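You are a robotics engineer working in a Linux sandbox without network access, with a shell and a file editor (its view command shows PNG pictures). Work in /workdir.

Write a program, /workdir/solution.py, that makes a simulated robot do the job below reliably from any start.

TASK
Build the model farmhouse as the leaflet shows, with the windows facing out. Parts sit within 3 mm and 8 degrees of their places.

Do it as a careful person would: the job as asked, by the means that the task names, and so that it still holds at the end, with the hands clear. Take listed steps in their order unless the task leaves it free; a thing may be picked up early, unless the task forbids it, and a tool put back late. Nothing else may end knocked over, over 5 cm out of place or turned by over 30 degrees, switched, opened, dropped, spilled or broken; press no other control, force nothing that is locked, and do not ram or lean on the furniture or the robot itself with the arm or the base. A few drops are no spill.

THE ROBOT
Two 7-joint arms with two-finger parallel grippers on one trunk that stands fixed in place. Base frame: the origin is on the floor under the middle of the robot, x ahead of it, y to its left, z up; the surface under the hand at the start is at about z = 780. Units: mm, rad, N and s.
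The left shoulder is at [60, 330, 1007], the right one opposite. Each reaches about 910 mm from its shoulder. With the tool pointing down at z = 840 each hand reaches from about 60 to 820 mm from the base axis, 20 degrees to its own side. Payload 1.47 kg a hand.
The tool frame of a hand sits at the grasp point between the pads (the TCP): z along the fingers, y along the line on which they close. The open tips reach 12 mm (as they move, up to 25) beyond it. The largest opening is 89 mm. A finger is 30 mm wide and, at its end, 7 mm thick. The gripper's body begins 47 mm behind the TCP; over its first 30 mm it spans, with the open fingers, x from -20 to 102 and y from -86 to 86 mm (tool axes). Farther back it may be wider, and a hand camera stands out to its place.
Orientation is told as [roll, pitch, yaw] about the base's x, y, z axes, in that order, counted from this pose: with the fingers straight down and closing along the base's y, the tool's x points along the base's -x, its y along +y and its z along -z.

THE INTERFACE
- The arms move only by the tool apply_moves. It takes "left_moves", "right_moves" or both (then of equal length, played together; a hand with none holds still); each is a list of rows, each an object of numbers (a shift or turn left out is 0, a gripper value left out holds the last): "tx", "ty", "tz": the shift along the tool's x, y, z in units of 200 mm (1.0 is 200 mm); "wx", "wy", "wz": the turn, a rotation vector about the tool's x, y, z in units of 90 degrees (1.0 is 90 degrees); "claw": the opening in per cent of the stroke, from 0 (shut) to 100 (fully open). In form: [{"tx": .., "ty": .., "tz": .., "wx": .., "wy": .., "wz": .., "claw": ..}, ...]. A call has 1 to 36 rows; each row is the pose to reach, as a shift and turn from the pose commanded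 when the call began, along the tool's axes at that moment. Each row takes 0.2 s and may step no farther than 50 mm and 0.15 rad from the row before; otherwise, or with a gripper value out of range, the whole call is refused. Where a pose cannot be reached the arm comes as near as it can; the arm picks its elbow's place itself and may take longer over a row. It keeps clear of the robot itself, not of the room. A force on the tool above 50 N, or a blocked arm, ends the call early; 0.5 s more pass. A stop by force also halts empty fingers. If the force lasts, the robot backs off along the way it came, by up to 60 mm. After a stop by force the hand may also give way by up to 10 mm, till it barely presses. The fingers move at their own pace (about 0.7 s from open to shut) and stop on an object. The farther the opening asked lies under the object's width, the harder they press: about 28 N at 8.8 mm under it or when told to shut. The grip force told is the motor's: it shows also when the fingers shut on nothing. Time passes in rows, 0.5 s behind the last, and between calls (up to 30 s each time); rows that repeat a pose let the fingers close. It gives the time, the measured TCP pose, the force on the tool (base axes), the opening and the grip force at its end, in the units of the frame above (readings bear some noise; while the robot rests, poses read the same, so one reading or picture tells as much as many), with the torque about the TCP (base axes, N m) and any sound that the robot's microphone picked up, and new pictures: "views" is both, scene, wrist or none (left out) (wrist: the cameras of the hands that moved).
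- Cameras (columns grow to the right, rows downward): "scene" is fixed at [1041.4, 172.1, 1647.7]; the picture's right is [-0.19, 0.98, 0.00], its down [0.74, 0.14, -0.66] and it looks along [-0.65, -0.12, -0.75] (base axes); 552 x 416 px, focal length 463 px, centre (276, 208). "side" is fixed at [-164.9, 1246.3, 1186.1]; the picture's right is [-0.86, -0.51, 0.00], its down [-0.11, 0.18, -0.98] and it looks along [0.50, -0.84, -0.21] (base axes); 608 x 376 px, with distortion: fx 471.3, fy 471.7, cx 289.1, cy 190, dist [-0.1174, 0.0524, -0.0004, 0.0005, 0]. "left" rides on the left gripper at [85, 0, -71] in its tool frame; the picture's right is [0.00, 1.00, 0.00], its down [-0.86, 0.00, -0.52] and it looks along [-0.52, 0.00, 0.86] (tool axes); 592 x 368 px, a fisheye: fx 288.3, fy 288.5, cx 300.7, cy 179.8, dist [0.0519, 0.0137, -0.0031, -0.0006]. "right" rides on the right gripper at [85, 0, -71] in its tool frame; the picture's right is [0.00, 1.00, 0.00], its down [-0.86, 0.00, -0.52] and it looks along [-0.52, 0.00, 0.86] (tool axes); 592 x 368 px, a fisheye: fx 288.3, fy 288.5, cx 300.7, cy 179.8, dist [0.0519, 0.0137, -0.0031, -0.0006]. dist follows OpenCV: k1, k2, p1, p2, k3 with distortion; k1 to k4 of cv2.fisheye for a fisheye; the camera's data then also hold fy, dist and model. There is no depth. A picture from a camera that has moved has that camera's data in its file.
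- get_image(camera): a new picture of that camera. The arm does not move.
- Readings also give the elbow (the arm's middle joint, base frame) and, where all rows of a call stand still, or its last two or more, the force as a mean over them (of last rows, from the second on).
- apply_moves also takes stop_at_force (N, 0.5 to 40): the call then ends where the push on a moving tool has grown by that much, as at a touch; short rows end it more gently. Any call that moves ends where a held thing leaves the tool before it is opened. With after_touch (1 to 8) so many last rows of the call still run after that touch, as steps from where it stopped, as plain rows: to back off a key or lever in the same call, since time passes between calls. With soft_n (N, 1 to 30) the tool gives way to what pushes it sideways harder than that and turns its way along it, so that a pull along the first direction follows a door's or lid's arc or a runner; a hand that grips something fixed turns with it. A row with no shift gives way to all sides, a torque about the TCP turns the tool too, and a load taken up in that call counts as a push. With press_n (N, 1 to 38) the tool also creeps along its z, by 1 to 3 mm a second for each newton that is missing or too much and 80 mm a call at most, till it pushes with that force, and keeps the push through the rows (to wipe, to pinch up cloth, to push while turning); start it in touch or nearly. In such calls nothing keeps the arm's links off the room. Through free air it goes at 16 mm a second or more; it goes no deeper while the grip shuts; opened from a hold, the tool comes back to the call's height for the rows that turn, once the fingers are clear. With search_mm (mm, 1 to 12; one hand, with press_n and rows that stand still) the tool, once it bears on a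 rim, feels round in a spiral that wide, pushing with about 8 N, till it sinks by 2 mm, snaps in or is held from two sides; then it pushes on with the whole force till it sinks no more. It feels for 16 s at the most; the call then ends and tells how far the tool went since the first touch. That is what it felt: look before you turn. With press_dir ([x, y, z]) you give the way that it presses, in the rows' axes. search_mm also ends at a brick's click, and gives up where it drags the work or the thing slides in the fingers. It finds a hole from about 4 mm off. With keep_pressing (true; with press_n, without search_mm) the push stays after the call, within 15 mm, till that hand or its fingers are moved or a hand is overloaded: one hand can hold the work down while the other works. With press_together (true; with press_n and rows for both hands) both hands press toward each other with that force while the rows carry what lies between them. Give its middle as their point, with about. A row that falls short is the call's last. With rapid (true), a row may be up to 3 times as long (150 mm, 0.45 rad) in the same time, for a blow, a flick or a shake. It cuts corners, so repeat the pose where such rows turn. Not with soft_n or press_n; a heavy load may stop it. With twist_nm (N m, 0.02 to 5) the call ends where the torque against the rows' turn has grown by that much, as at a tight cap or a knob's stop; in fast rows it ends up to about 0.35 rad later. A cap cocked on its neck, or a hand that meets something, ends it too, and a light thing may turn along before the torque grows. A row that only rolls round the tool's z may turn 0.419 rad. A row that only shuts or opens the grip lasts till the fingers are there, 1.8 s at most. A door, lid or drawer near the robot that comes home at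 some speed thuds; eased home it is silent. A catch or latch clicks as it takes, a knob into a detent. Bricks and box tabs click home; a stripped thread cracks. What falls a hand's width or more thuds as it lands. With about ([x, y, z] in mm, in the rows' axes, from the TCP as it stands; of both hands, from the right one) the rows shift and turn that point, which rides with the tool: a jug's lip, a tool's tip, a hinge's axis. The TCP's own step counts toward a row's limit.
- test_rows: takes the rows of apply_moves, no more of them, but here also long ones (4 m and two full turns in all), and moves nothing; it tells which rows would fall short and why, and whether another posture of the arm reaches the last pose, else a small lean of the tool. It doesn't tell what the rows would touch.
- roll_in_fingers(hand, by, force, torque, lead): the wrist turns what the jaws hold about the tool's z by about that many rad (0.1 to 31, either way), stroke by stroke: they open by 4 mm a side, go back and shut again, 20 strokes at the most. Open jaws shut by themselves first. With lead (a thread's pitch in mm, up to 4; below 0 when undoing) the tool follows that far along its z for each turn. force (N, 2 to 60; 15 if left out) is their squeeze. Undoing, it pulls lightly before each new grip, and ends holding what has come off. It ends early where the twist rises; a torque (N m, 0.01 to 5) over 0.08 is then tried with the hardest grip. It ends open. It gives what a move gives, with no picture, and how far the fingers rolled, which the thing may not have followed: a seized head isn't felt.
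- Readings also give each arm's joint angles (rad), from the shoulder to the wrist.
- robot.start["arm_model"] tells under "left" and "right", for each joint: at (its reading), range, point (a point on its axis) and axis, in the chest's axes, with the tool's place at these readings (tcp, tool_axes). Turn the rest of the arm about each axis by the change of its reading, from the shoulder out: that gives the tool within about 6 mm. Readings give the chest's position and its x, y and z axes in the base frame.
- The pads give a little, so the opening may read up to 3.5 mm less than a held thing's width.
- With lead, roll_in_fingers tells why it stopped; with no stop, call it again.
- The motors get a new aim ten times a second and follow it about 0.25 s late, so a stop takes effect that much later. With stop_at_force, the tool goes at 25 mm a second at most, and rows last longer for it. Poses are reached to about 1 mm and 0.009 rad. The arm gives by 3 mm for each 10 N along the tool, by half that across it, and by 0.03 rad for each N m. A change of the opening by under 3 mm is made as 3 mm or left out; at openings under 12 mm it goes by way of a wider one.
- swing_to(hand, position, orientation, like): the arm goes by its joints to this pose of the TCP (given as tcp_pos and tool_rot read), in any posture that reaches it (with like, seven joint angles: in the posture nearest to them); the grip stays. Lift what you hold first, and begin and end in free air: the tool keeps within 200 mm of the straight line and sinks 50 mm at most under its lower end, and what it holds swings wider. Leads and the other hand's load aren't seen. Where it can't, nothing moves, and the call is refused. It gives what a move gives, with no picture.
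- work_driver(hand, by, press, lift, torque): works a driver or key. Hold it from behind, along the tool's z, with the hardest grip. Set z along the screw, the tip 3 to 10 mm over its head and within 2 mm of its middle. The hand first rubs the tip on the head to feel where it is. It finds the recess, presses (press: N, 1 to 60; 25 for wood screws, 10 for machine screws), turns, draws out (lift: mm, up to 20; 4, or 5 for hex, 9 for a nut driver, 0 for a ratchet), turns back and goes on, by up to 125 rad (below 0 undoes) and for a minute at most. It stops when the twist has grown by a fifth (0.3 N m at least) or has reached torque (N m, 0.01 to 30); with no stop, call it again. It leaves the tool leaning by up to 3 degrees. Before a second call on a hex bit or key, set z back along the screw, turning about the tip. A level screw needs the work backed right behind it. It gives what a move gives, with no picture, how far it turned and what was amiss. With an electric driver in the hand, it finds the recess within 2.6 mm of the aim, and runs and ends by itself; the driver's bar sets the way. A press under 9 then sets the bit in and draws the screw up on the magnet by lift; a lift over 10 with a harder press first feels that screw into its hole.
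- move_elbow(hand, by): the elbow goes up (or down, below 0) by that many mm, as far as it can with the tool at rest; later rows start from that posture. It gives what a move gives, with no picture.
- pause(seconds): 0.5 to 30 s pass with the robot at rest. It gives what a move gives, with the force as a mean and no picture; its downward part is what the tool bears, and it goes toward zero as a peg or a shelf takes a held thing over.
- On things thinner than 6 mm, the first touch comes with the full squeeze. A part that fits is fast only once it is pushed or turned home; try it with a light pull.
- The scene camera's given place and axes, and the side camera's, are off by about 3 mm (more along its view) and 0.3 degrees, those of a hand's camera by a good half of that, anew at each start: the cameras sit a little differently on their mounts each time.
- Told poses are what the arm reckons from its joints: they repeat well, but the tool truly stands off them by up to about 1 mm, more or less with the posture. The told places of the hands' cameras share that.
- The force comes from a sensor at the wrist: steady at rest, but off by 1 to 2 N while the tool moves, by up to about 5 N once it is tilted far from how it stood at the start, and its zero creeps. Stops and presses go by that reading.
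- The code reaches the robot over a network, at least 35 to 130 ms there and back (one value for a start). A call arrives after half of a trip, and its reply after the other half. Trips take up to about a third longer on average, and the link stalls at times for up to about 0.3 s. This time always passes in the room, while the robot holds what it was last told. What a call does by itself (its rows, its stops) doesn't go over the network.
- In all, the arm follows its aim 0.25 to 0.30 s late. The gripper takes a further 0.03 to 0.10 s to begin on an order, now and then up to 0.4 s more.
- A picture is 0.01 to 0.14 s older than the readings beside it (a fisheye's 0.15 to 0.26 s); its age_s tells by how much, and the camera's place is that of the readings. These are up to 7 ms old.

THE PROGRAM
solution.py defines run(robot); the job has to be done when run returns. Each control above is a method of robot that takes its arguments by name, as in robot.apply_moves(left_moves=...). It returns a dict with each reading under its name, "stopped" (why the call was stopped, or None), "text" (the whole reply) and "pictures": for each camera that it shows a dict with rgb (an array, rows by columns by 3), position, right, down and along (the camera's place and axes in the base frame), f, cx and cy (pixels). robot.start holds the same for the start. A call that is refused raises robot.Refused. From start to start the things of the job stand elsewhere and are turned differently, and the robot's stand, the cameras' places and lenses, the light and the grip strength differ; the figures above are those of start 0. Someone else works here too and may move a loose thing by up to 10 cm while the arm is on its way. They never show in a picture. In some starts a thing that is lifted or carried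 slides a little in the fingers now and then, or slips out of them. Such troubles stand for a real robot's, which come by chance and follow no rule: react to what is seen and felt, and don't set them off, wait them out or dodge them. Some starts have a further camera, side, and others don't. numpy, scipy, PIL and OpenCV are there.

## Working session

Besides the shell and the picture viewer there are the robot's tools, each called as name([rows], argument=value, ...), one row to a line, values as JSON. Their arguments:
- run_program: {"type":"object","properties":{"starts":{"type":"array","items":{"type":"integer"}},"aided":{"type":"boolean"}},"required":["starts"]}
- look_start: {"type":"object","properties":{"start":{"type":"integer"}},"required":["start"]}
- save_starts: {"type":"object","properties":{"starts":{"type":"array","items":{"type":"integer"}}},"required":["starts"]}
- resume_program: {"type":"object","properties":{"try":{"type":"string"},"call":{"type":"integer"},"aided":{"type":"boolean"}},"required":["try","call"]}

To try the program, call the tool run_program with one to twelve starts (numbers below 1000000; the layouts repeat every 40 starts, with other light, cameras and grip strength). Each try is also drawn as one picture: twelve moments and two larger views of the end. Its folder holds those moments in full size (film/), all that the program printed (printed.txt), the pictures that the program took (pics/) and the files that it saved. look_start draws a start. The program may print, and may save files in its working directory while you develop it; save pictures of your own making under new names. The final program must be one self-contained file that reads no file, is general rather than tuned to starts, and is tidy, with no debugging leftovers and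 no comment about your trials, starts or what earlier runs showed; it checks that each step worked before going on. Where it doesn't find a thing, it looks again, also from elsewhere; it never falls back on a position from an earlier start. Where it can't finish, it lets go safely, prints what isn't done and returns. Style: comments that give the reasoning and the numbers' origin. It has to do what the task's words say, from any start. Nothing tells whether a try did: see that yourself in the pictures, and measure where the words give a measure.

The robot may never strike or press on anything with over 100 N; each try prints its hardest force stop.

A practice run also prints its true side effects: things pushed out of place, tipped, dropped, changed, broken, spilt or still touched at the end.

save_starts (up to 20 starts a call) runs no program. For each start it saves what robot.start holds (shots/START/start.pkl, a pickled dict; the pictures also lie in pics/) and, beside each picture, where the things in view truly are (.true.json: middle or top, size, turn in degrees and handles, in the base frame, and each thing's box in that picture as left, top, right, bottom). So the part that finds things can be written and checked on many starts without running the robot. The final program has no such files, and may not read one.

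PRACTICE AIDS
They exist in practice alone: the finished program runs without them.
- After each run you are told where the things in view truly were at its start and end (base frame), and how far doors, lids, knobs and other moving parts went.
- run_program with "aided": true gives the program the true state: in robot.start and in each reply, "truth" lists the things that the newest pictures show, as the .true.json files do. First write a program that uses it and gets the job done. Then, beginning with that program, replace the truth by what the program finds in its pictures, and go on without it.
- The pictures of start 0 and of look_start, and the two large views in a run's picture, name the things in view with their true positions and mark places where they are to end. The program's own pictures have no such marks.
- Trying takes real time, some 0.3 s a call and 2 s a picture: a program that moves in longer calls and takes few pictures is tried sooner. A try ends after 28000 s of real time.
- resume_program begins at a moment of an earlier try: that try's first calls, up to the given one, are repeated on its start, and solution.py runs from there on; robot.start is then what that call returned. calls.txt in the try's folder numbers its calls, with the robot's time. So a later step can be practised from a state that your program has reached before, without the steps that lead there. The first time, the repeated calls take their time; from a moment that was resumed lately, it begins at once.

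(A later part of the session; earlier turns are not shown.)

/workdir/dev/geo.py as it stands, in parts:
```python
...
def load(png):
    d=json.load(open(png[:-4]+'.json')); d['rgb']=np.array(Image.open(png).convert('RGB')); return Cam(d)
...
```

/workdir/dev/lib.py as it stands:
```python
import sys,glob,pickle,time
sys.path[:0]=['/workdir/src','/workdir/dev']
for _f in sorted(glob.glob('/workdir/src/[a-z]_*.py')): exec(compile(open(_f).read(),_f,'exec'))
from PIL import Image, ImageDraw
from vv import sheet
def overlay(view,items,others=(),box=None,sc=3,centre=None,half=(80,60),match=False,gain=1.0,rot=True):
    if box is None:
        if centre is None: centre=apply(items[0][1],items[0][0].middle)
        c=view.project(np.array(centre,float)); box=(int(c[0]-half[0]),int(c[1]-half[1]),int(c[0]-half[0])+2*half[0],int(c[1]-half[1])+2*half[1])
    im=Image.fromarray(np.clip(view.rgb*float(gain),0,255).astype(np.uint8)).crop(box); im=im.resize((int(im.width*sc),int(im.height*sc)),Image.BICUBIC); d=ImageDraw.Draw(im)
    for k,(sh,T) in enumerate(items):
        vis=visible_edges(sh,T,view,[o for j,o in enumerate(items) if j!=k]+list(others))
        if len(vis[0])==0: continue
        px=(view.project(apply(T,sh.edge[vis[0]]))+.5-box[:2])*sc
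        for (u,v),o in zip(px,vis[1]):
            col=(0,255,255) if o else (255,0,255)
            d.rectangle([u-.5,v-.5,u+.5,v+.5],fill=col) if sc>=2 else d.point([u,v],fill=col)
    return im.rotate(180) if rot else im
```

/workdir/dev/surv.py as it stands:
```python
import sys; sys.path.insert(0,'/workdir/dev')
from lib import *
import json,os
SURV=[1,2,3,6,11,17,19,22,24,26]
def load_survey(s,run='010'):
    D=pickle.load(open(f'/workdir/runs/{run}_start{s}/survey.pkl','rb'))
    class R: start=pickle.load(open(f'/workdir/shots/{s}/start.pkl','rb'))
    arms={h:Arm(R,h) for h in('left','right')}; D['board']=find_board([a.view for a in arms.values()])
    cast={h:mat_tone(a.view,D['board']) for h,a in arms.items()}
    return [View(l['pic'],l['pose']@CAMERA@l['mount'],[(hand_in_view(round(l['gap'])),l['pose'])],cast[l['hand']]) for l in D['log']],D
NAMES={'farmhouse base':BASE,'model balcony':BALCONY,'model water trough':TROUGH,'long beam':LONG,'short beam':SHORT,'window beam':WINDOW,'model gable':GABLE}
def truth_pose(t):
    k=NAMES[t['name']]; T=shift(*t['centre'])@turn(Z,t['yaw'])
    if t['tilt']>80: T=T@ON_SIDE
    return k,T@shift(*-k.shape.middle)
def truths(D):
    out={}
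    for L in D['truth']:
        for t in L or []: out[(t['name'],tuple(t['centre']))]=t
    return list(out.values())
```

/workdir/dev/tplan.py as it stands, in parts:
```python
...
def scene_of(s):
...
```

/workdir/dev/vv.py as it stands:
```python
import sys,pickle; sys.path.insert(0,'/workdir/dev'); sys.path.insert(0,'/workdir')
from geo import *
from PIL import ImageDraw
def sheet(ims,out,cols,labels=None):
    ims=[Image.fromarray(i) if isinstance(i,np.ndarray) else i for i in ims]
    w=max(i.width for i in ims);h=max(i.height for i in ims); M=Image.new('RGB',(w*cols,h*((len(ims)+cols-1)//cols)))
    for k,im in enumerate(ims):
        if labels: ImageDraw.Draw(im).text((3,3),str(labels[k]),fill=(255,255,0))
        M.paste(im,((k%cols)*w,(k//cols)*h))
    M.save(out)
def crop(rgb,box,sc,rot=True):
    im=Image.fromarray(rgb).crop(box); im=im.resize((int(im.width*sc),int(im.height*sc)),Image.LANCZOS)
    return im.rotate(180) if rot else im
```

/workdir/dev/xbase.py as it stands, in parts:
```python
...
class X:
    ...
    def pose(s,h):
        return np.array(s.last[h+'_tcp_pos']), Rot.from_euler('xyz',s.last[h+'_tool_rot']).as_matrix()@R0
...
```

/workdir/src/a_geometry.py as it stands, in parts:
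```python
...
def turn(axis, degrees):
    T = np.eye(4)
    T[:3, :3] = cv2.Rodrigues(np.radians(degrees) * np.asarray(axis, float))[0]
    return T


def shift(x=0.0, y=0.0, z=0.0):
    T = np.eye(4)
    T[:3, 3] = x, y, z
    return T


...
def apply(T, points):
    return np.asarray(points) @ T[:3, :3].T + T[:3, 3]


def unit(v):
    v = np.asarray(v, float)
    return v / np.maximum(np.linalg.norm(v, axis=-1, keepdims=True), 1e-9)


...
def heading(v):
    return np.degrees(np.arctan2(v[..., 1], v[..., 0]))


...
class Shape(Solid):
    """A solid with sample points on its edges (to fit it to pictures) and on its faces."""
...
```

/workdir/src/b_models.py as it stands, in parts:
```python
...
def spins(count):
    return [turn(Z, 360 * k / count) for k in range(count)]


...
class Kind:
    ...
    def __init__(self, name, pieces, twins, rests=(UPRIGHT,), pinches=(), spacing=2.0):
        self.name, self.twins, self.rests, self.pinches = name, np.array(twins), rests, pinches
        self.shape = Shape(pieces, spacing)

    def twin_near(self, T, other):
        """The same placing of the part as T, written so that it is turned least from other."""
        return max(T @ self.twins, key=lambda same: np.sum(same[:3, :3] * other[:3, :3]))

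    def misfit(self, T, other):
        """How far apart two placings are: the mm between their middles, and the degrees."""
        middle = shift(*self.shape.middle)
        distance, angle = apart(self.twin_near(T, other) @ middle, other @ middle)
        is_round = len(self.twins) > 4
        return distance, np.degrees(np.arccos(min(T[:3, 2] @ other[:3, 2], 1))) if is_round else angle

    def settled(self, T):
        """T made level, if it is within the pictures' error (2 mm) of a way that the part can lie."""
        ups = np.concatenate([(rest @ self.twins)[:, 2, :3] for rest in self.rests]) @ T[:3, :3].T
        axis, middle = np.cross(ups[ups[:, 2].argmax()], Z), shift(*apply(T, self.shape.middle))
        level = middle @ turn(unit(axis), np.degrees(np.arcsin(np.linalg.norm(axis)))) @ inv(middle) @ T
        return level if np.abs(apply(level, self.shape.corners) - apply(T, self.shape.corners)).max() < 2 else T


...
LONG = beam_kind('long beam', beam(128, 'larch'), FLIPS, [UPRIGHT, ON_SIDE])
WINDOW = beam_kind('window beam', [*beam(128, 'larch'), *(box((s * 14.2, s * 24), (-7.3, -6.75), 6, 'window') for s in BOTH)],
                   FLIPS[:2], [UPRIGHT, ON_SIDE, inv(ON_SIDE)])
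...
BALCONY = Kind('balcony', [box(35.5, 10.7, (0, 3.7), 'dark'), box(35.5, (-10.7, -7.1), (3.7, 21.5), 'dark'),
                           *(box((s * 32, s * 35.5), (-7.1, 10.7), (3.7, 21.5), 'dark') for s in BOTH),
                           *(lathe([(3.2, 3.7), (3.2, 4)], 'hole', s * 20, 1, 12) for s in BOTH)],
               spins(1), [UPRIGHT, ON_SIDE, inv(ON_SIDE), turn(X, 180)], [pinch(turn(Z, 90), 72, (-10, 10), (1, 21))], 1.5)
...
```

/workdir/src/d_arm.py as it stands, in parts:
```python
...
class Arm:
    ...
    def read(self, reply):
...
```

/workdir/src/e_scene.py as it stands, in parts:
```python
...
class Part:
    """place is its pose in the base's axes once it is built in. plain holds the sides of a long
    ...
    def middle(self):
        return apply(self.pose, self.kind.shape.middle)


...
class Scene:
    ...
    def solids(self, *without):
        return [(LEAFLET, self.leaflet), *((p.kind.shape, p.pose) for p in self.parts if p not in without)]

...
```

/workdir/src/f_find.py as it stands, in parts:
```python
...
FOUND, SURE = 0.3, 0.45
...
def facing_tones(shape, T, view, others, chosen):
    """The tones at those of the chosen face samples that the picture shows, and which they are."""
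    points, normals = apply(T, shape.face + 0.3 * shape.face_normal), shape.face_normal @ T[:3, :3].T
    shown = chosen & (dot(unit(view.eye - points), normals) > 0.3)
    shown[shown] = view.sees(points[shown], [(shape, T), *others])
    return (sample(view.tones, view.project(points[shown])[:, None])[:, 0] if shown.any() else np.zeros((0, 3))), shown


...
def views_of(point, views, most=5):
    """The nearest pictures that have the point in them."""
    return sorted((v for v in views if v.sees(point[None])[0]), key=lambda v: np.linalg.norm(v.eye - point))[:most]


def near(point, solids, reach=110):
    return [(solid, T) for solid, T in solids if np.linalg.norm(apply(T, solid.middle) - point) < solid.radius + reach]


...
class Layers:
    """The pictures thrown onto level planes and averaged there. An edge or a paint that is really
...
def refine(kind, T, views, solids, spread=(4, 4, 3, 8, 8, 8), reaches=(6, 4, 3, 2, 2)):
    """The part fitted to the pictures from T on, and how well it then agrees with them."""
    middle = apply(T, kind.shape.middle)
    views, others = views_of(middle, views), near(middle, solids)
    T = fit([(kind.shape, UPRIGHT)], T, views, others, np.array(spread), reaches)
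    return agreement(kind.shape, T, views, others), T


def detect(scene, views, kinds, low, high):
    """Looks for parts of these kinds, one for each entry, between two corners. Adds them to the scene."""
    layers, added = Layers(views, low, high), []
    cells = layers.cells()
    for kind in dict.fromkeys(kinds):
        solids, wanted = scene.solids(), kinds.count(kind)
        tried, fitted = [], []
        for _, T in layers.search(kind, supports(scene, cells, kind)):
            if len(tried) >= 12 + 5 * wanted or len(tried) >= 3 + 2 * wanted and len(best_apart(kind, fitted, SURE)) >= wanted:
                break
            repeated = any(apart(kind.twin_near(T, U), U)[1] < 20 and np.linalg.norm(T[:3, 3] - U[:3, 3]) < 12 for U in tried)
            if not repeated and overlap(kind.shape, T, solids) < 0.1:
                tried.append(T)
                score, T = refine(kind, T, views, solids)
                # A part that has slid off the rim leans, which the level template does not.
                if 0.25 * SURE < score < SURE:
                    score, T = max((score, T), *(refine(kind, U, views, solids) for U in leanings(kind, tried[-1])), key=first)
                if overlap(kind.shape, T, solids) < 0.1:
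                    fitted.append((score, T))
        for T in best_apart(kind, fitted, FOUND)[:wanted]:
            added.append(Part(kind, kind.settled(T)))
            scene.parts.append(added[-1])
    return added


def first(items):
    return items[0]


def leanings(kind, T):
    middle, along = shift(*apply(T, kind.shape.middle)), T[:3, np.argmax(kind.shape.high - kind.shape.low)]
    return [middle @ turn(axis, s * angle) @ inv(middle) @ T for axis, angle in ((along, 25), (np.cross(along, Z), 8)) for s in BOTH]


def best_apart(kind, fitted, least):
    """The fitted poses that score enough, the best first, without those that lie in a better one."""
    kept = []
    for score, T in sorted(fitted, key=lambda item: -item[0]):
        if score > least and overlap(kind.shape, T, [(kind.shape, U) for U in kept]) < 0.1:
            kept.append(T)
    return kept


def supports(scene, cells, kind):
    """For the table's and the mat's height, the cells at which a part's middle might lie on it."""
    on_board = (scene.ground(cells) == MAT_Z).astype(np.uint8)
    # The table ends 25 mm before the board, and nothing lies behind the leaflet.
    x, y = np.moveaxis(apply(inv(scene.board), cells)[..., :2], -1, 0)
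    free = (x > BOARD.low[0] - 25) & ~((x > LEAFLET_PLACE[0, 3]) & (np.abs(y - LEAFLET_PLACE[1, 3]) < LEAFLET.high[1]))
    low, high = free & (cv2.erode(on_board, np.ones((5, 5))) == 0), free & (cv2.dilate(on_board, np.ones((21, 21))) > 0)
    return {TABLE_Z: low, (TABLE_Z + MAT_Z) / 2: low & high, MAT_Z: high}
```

```bash
cd /workdir; python - <<'EOF'
import sys; sys.path.insert(0,'dev')
from tplan import *
sc,arms=scene_of(3)
print(sc.board.round(2))
for p in sc.parts: print(p.kind.name,p.middle.round(),round(heading(p.pose[:3,0])))
ims=[]
for s in SURV:
    sc,arms=scene_of(s); views,D=load_survey(s); p=[p for p in sc.parts if p.kind is TROUGH][0]
    print(s,p.pose[2,:3].round(2),[round(refine(TROUGH,p.pose@shift(z=9)@r@shift(z=-9),views,sc.solids(p))[0],2) for r in (UPRIGHT,turn(Y,180),turn(Y,90),turn(Y,-90))],[ (k.kind.name,k.pose[2,2].round(2)) for k in sc.parts if k.kind in (CHIMNEY,TURRET,SPIRE,BALCONY) and k.pose[2,2]<.999])
    for v in views_of(p.middle,views,3): ims.append(overlay(v,[],centre=p.middle,half=(36,36),sc=3))
sheet(ims,'/tmp/a.png',6)
EOF
for s in $(seq 0 29); do python - <<EOF
import json,glob
for f in glob.glob('shots/$s/pics/*scene.true.json'):
    for t in json.load(open(f))['things']:
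        if t['name']=='farmhouse base': print($s,t['centre'][:2],t['yaw'],end=' | ')
EOF
done
```

```text
[[  1.    -0.     0.   667.45]
 [  0.     1.    -0.   -98.46]
 [ -0.     0.     1.   788.97]
 [  0.     0.     0.     1.  ]]
base [ 701. -100.  817.] -90
roof [ 796. -461.  816.] -174
gable [ 566. -475.  809.] 90
gable [ 680. -321.  809.] 135
long beam [612. 335. 799.] 0
long beam [612. 294. 799.] 0
window beam [722. 121. 798.] 90
long beam [612. 253. 799.] 0
long beam [612. 213. 799.] 0
window beam [721. 285. 798.] 90
short beam [588. -54. 797.] 71
short beam [539.  -5. 798.] 91
short beam [616.  59. 797.] 47
short beam [770. 121. 797.] 90
short beam [612. 171. 797.] 0
short beam [783. 336. 796.] 99
balcony [ 568. -219.  799.] -156
trough [ 789. -330.  798.] 2
chimney [ 781. -280.  806.] 49
turret [ 546. -363.  810.] 36
spire [ 571. -323.  807.] 2
1 [-0.  0. -1.] [np.float64(0.42), np.float64(0.42), np.float64(0.38), np.float64(0.28)] []
2 [-0. -0.  1.] [np.float64(0.48), np.float64(0.37), np.float64(0.26), np.float64(0.36)] [('balcony', np.float64(0.0))]
3 [-0. -0.  1.] [np.float64(0.4), np.float64(0.32), np.float64(0.3), np.float64(0.24)] []
6 [-0. -0.  1.] [np.float64(0.52), np.float64(0.4), np.float64(0.42), np.float64(0.31)] []
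11 [-0.  0.  1.] [np.float64(0.55), np.float64(0.44), np.float64(0.33), np.float64(0.39)] []
17 [0. 0. 1.] [np.float64(0.47), np.float64(0.37), np.float64(0.3), np.float64(0.3)] [('balcony', np.float64(0.0))]
19 [0. 0. 1.] [np.float64(0.47), np.float64(0.33), np.float64(0.32), np.float64(0.27)] []
22 [0. 0. 1.] [np.float64(0.51), np.float64(0.38), np.float64(0.27), np.float64(0.34)] []
24 [-0.  0.  1.] [np.float64(0.49), np.float64(0.35), np.float64(0.28), np.float64(0.33)] []
26 [0. 0. 1.] [np.float64(0.51), np.float64(0.39), np.float64(0.31), np.float64(0.33)] []
0 [447.0, 55.0] -90.0 | 1 [447.0, -143.0] -90.0 | 2 [451.0, -100.0] -90.0 | 3 [701.0, -100.0] -90.0 | 4 [443.0, 9.0] -90.0 | 5 [499.0, -55.0] 0.0 | 6 [443.0, 64.0] -90.0 | 7 [501.0, -50.0] -90.0 | 8 [513.0, -195.0] 85.0 | 9 [401.0, 50.0] -90.0 | 10 [401.0, 50.0] -90.0 | 11 [401.0, -50.0] -90.0 | 12 [401.0, -100.0] -90.0 | 13 [551.0, -150.0] -90.0 | 14 [451.0, -50.0] -90.0 | 15 [401.0, 0.0] -90.0 | 16 [501.0, 50.0] -90.0 | 17 [551.0, -100.0] -90.0 | 18 [375.0, -95.0] -155.0 | 19 [545.0, -80.0] -91.0 | 20 [393.0, -148.0] -90.0 | 21 [551.0, -100.0] -90.0 | 22 [483.0, -167.0] -90.0 | 23 [451.0, -100.0] -90.0 | 24 [401.0, 0.0] -90.0 | 25 [501.0, 50.0] -90.0 | 26 [401.0, -100.0] -90.0 | 27 [401.0, 50.0] -90.0 | 28 [401.0, 50.0] -90.0 | 29 [517.0, 31.0] -87.0 | 
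```

View /tmp/a.png

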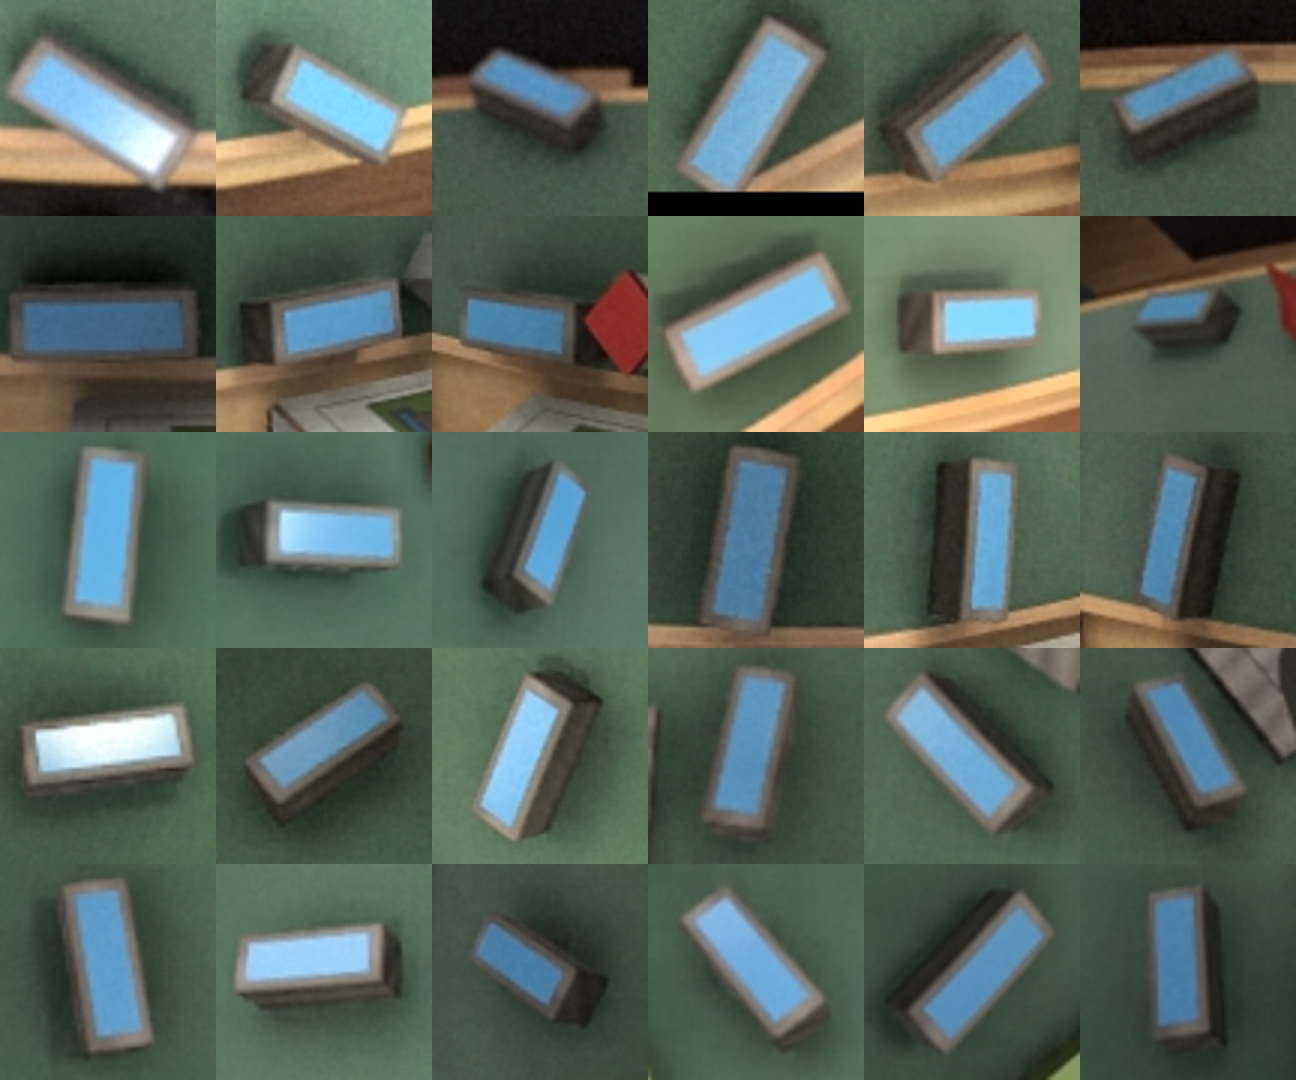

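View /workdir/runs/010_start3/film.png

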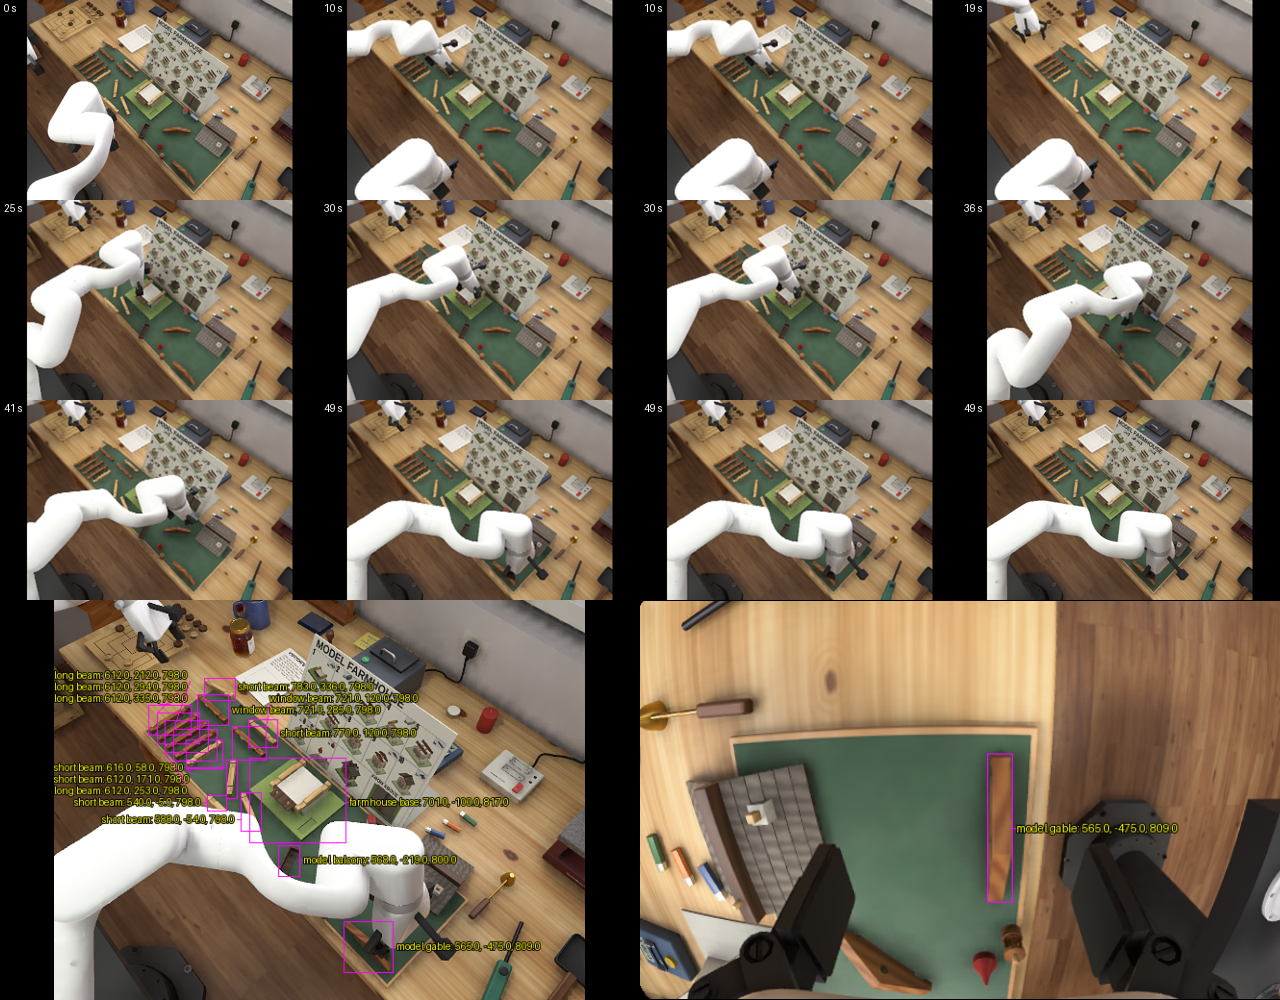

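```bash
cd /workdir; python - <<'EOF'
p='src/f_find.py'; s=open(p).read()
s=s.replace('''        for T in best_apart(kind, fitted, FOUND)[:wanted]:
            added.append(Part(kind, kind.settled(T)))
            scene.parts.append(added[-1])
    return added
''','''        for T in best_apart(kind, fitted, FOUND)[:wanted]:
            scene.parts.append(Part(kind, right_way_up(kind, T, views, solids)[1]))


def right_way_up(kind, T, views, solids, spread=(3, 3, 3, 5, 5, 5)):
    """Of the ways in which the part fills the same space as at T, the one that suits the pictures best, with its score."""
    middle, size, tried = shift(*kind.shape.middle), kind.shape.high - kind.shape.low, []
    for R in sorted(Rotation.create_group('O').as_matrix(), key=lambda R: -np.trace(R)):
        U = T @ middle @ np.block([[R, np.zeros((3, 1))], [np.zeros(3), 1]]) @ inv(middle)
        lies = kind.rest_angle(U) < kind.rest_angle(T) + 10
        if lies and np.abs(np.abs(R) @ size - size).max() < 3.5 and all(kind.misfit(U, other)[1] > 45 for other in tried):
            tried.append(U)
    fitted = [refine(kind, U, views, solids, spread) for U in tried]
    # Parts are laid out upright, so another way up has to score clearly better.
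    score, T = max(fitted, key=lambda item: item[0] * (1 if kind.is_upright(item[1]) else 0.8))
    return score, kind.settled(T)


def has_windows(T, views, others):
    """Whether the -y side of the long beam at T has windows; None if no picture shows that side.
    Their red over green lies about 0.35 under that of the larch beside them."""
    shape, differences = WINDOW.shape, []
    side = (shape.face_normal[:, 1] < -0.9) & (np.abs(shape.face[:, 2]) < 5)
    panes, wood = side & (shape.face_paint == 'window'), side & (np.abs(np.abs(shape.face[:, 0]) - 19) > 8)
    for view in views_of(T[:3, 3], views, 8):
        on_panes, on_wood = (facing_tones(shape, T, view, others, chosen)[0] for chosen in (panes, wood))
        if len(on_panes) > 0.4 * panes.sum() and len(on_wood) > 20 and np.linalg.norm(view.eye - T[:3, 3]) < 380:
            differences.append(np.median(on_wood[:, 1]) - np.median(on_panes[:, 1]))
    if DIAG: print(np.round(differences,2),end=' ')
    return np.median(differences) > 0.16 if differences else None
DIAG=False
''')
s=s.replace("    layers, added = Layers(views, low, high), []\n","    layers = Layers(views, low, high)\n")
open(p,'w').write(s)
p='src/b_models.py'; s=open(p).read()
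s=s.replace('''        self.shape = Shape(pieces, spacing)

''','''        self.shape = Shape(pieces, spacing)
        self.ups = np.concatenate([(rest @ self.twins)[:, 2, :3] for rest in rests])

    def rest_angle(self, T):
        """How far the part at T leans from the nearest way that it can lie."""
        return np.degrees(np.arccos(min((self.ups @ T[2, :3]).max(), 1)))

    def is_upright(self, T):
        return (T @ self.twins)[:, 2, 2].max() > 0.7

''',1)
s=s.replace('''        ups = np.concatenate([(rest @ self.twins)[:, 2, :3] for rest in self.rests]) @ T[:3, :3].T
        axis, middle = np.cross(ups[ups[:, 2].argmax()], Z), shift(*apply(T, self.shape.middle))
        level = middle @ turn(unit(axis), np.degrees(np.arcsin(np.linalg.norm(axis)))) @ inv(middle) @ T
''','''        up, middle = T[:3, :3] @ self.ups[(self.ups @ T[2, :3]).argmax()], shift(*apply(T, self.shape.middle))
        level = middle @ turn(unit(np.cross(up, Z)), self.rest_angle(T)) @ inv(middle) @ T
''')
open(p,'w').write(s)
EOF
cat > /tmp/t.py <<'EOF'
import sys; sys.path.insert(0,'/workdir/dev')
from tplan import *
import lib; lib.DIAG=True
for s in SURV:
    sc,arms=scene_of(s); views,D=load_survey(s); t=time.time(); print('==',s)
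    for p in sc.parts:
        if p.kind is WINDOW: p.kind=LONG; p.w=1
        a,T=right_way_up(p.kind,p.pose,views,sc.solids(p)); m=p.kind.misfit(T,p.pose)
        if m[1]>5 or m[0]>1.5 or T[2,2]<.9999: print('  ',p.kind.name,round(a,2),np.round(m,1),T[2,:3].round(2))
        p.pose=T
        if p.kind is BALCONY:
            tr=[t for t in truths(D) if t['name']=='model balcony'][0]; print('   balcony yaw',round(heading(T[:3,0])),tr['yaw'],[round(refine(BALCONY,T@r,views,sc.solids(p))[0],2) for r in spins(2)])
    pickle.dump([(p.kind.name,p.pose) for p in sc.parts],open(f'/workdir/dev/det/det{s}.pkl','wb'))
    print('  %.1f s'%(time.time()-t))
    for p in sc.parts:
        if p.kind is LONG:
            print('  W' if hasattr(p,'w') else '  L',end=' '); r=[has_windows(p.pose@r,views,near(p.middle,sc.solids(p))) for r in spins(2)]; print()
EOF
OMP_NUM_THREADS=1 python /tmp/t.py | sed 's/np.float64//g; s/0\././g'
```

```text
== 1
   long beam .45 [.1 . ] [-.  1.  .]
   balcony yaw 111 111.0 [(.42), (.2)]
   trough .41 [  .8 18. ] [ . -.  1.]
  2.5 s
  L [ .02  .   -.  ] [ .02 -.  ] 
  L [.   .01] [.02] 
  L [. .] [] 
  W [] [.34 .34] 
  W [] [.33 .31] 
  L [] [ .   -.01  .02] 
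== 2
   roof .65 [. .] [ .06 -.04  1.  ]
   gable .5 [. .] [-.  1.  .]
   balcony .44 [  .2 18. ] [-.  .  1.]
   balcony yaw 87 87.0 [(.44), (.24)]
  2.7 s
  L [.01] [] 
  L [-.   -.01] [-.] 
  L [ .   -.02 -.01] [ .03 -.01] 
  L [.01 .  ] [] 
  W [] [-.01 -.01  .  ] 
  W [] [.33 .32] 
== 3
   roof .63 [.2 .1] [.06 .   1.  ]
   short beam .41 [.3 .8] [-.04 -.02  1.  ]
   balcony yaw -156 -156.0 [(.46), (.33)]
  2.3 s
  L [-.] [] 
  L [ .01 -.  ] [-.02] 
  W [] [.36 .39] 
  L [ . -.] [-.01] 
  L [.02 .02] [-.01  .02] 
  W [] [.37 .29] 
== 6
   gable .51 [. .] [ .  1. -.]
   balcony yaw 172 172.0 [(.52), (.33)]
  2.7 s
  L [-.01  .01] [.03] 
  L [ .    .   -.01] [-.] 
  L [ .01 -.  ] [] 
  L [-.   -.01] [.] 
  W [] [.37 .33] 
  W [] [.37 .3 ] 
== 11
   short beam .55 [. .] [ .  1. -.]
   balcony yaw 72 72.0 [(.52), (.26)]
  2.6 s
  L [-. -.] [.04] 
  L [-. -.] [] 
  L [ .   -.01] [-.01] 
  L [.01 .   .  ] [ .02 -.  ] 
  W [] [.35 .34 .35] 
  W [.3  .37] [-.01] 
== 17
   short beam .51 [.1 . ] [-.  1. -.]
   balcony .39 [  .3 179.9] [-.  .  1.]
   balcony yaw 78 78.0 [(.39), (.22)]
  2.5 s
  L [-.   -.01  .  ] [.03] 
  L [. .] [.] 
  L [ .01 -.  ] [] 
  W [] [.34 .3 ] 
  W [] [.35 .36] 
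  L [.] [] 
== 19
   balcony yaw -120 -12.0 [(.55), (.24)]
  2.5 s
  L [. .] [] 
  L [ .01 -.   -.01] [] 
  L [-. -.] [.01] 
  L [.01] [] 
  W [] [.34 .34] 
  W [] [.] 
== 22
   short beam .48 [.2 .1] [-.12  .29  .95]
   balcony yaw -90 -9.0 [(.51), (.38)]
  2.4 s
  L [] [.   .01] 
  L [ .01 -.  ] [.01] 
  L [.   .02 .01] [.02] 
  W [] [.34 .35 .36] 
  W [] [.36 .31] 
  L [] [ .01 -.  ] 
== 24
   roof .68 [. .] [-.05 -.    1.  ]
   long beam .42 [.5 1.4] [-.13  .06  .99]
   short beam .37 [.1 . ] [ .  1. -.]
   balcony yaw -97 -97.0 [(.46), (.33)]
  2.7 s
  L [.02 .  ] [-.02] 
  L [ .02 -.   -.01] [ .01 -.  ] 
  L [.01 .01] [-.02] 
  W [] [-.    .01] 
  W [] [.34 .33 .35] 
  L [] [.01] 
== 26
   long beam .5 [2.7 3.2] [-.08 -.2   .98]
   balcony yaw -60 -6.0 [(.58), (.38)]
  2.6 s
  L [-.01  .  ] [.06] 
  L [.01 .01] [-.] 
  L [ .01 -.01 -.01] [.   .01] 
  W [] [.37 .35] 
  W [-.03] [.3] 
  L [-.01 -.01 -.  ] [] /workdir/src/b_models.py:45: RuntimeWarning: invalid value encountered in arccos
  return np.degrees(np.arccos(min((self.ups @ T[2, :3]).max(), 1)))
```

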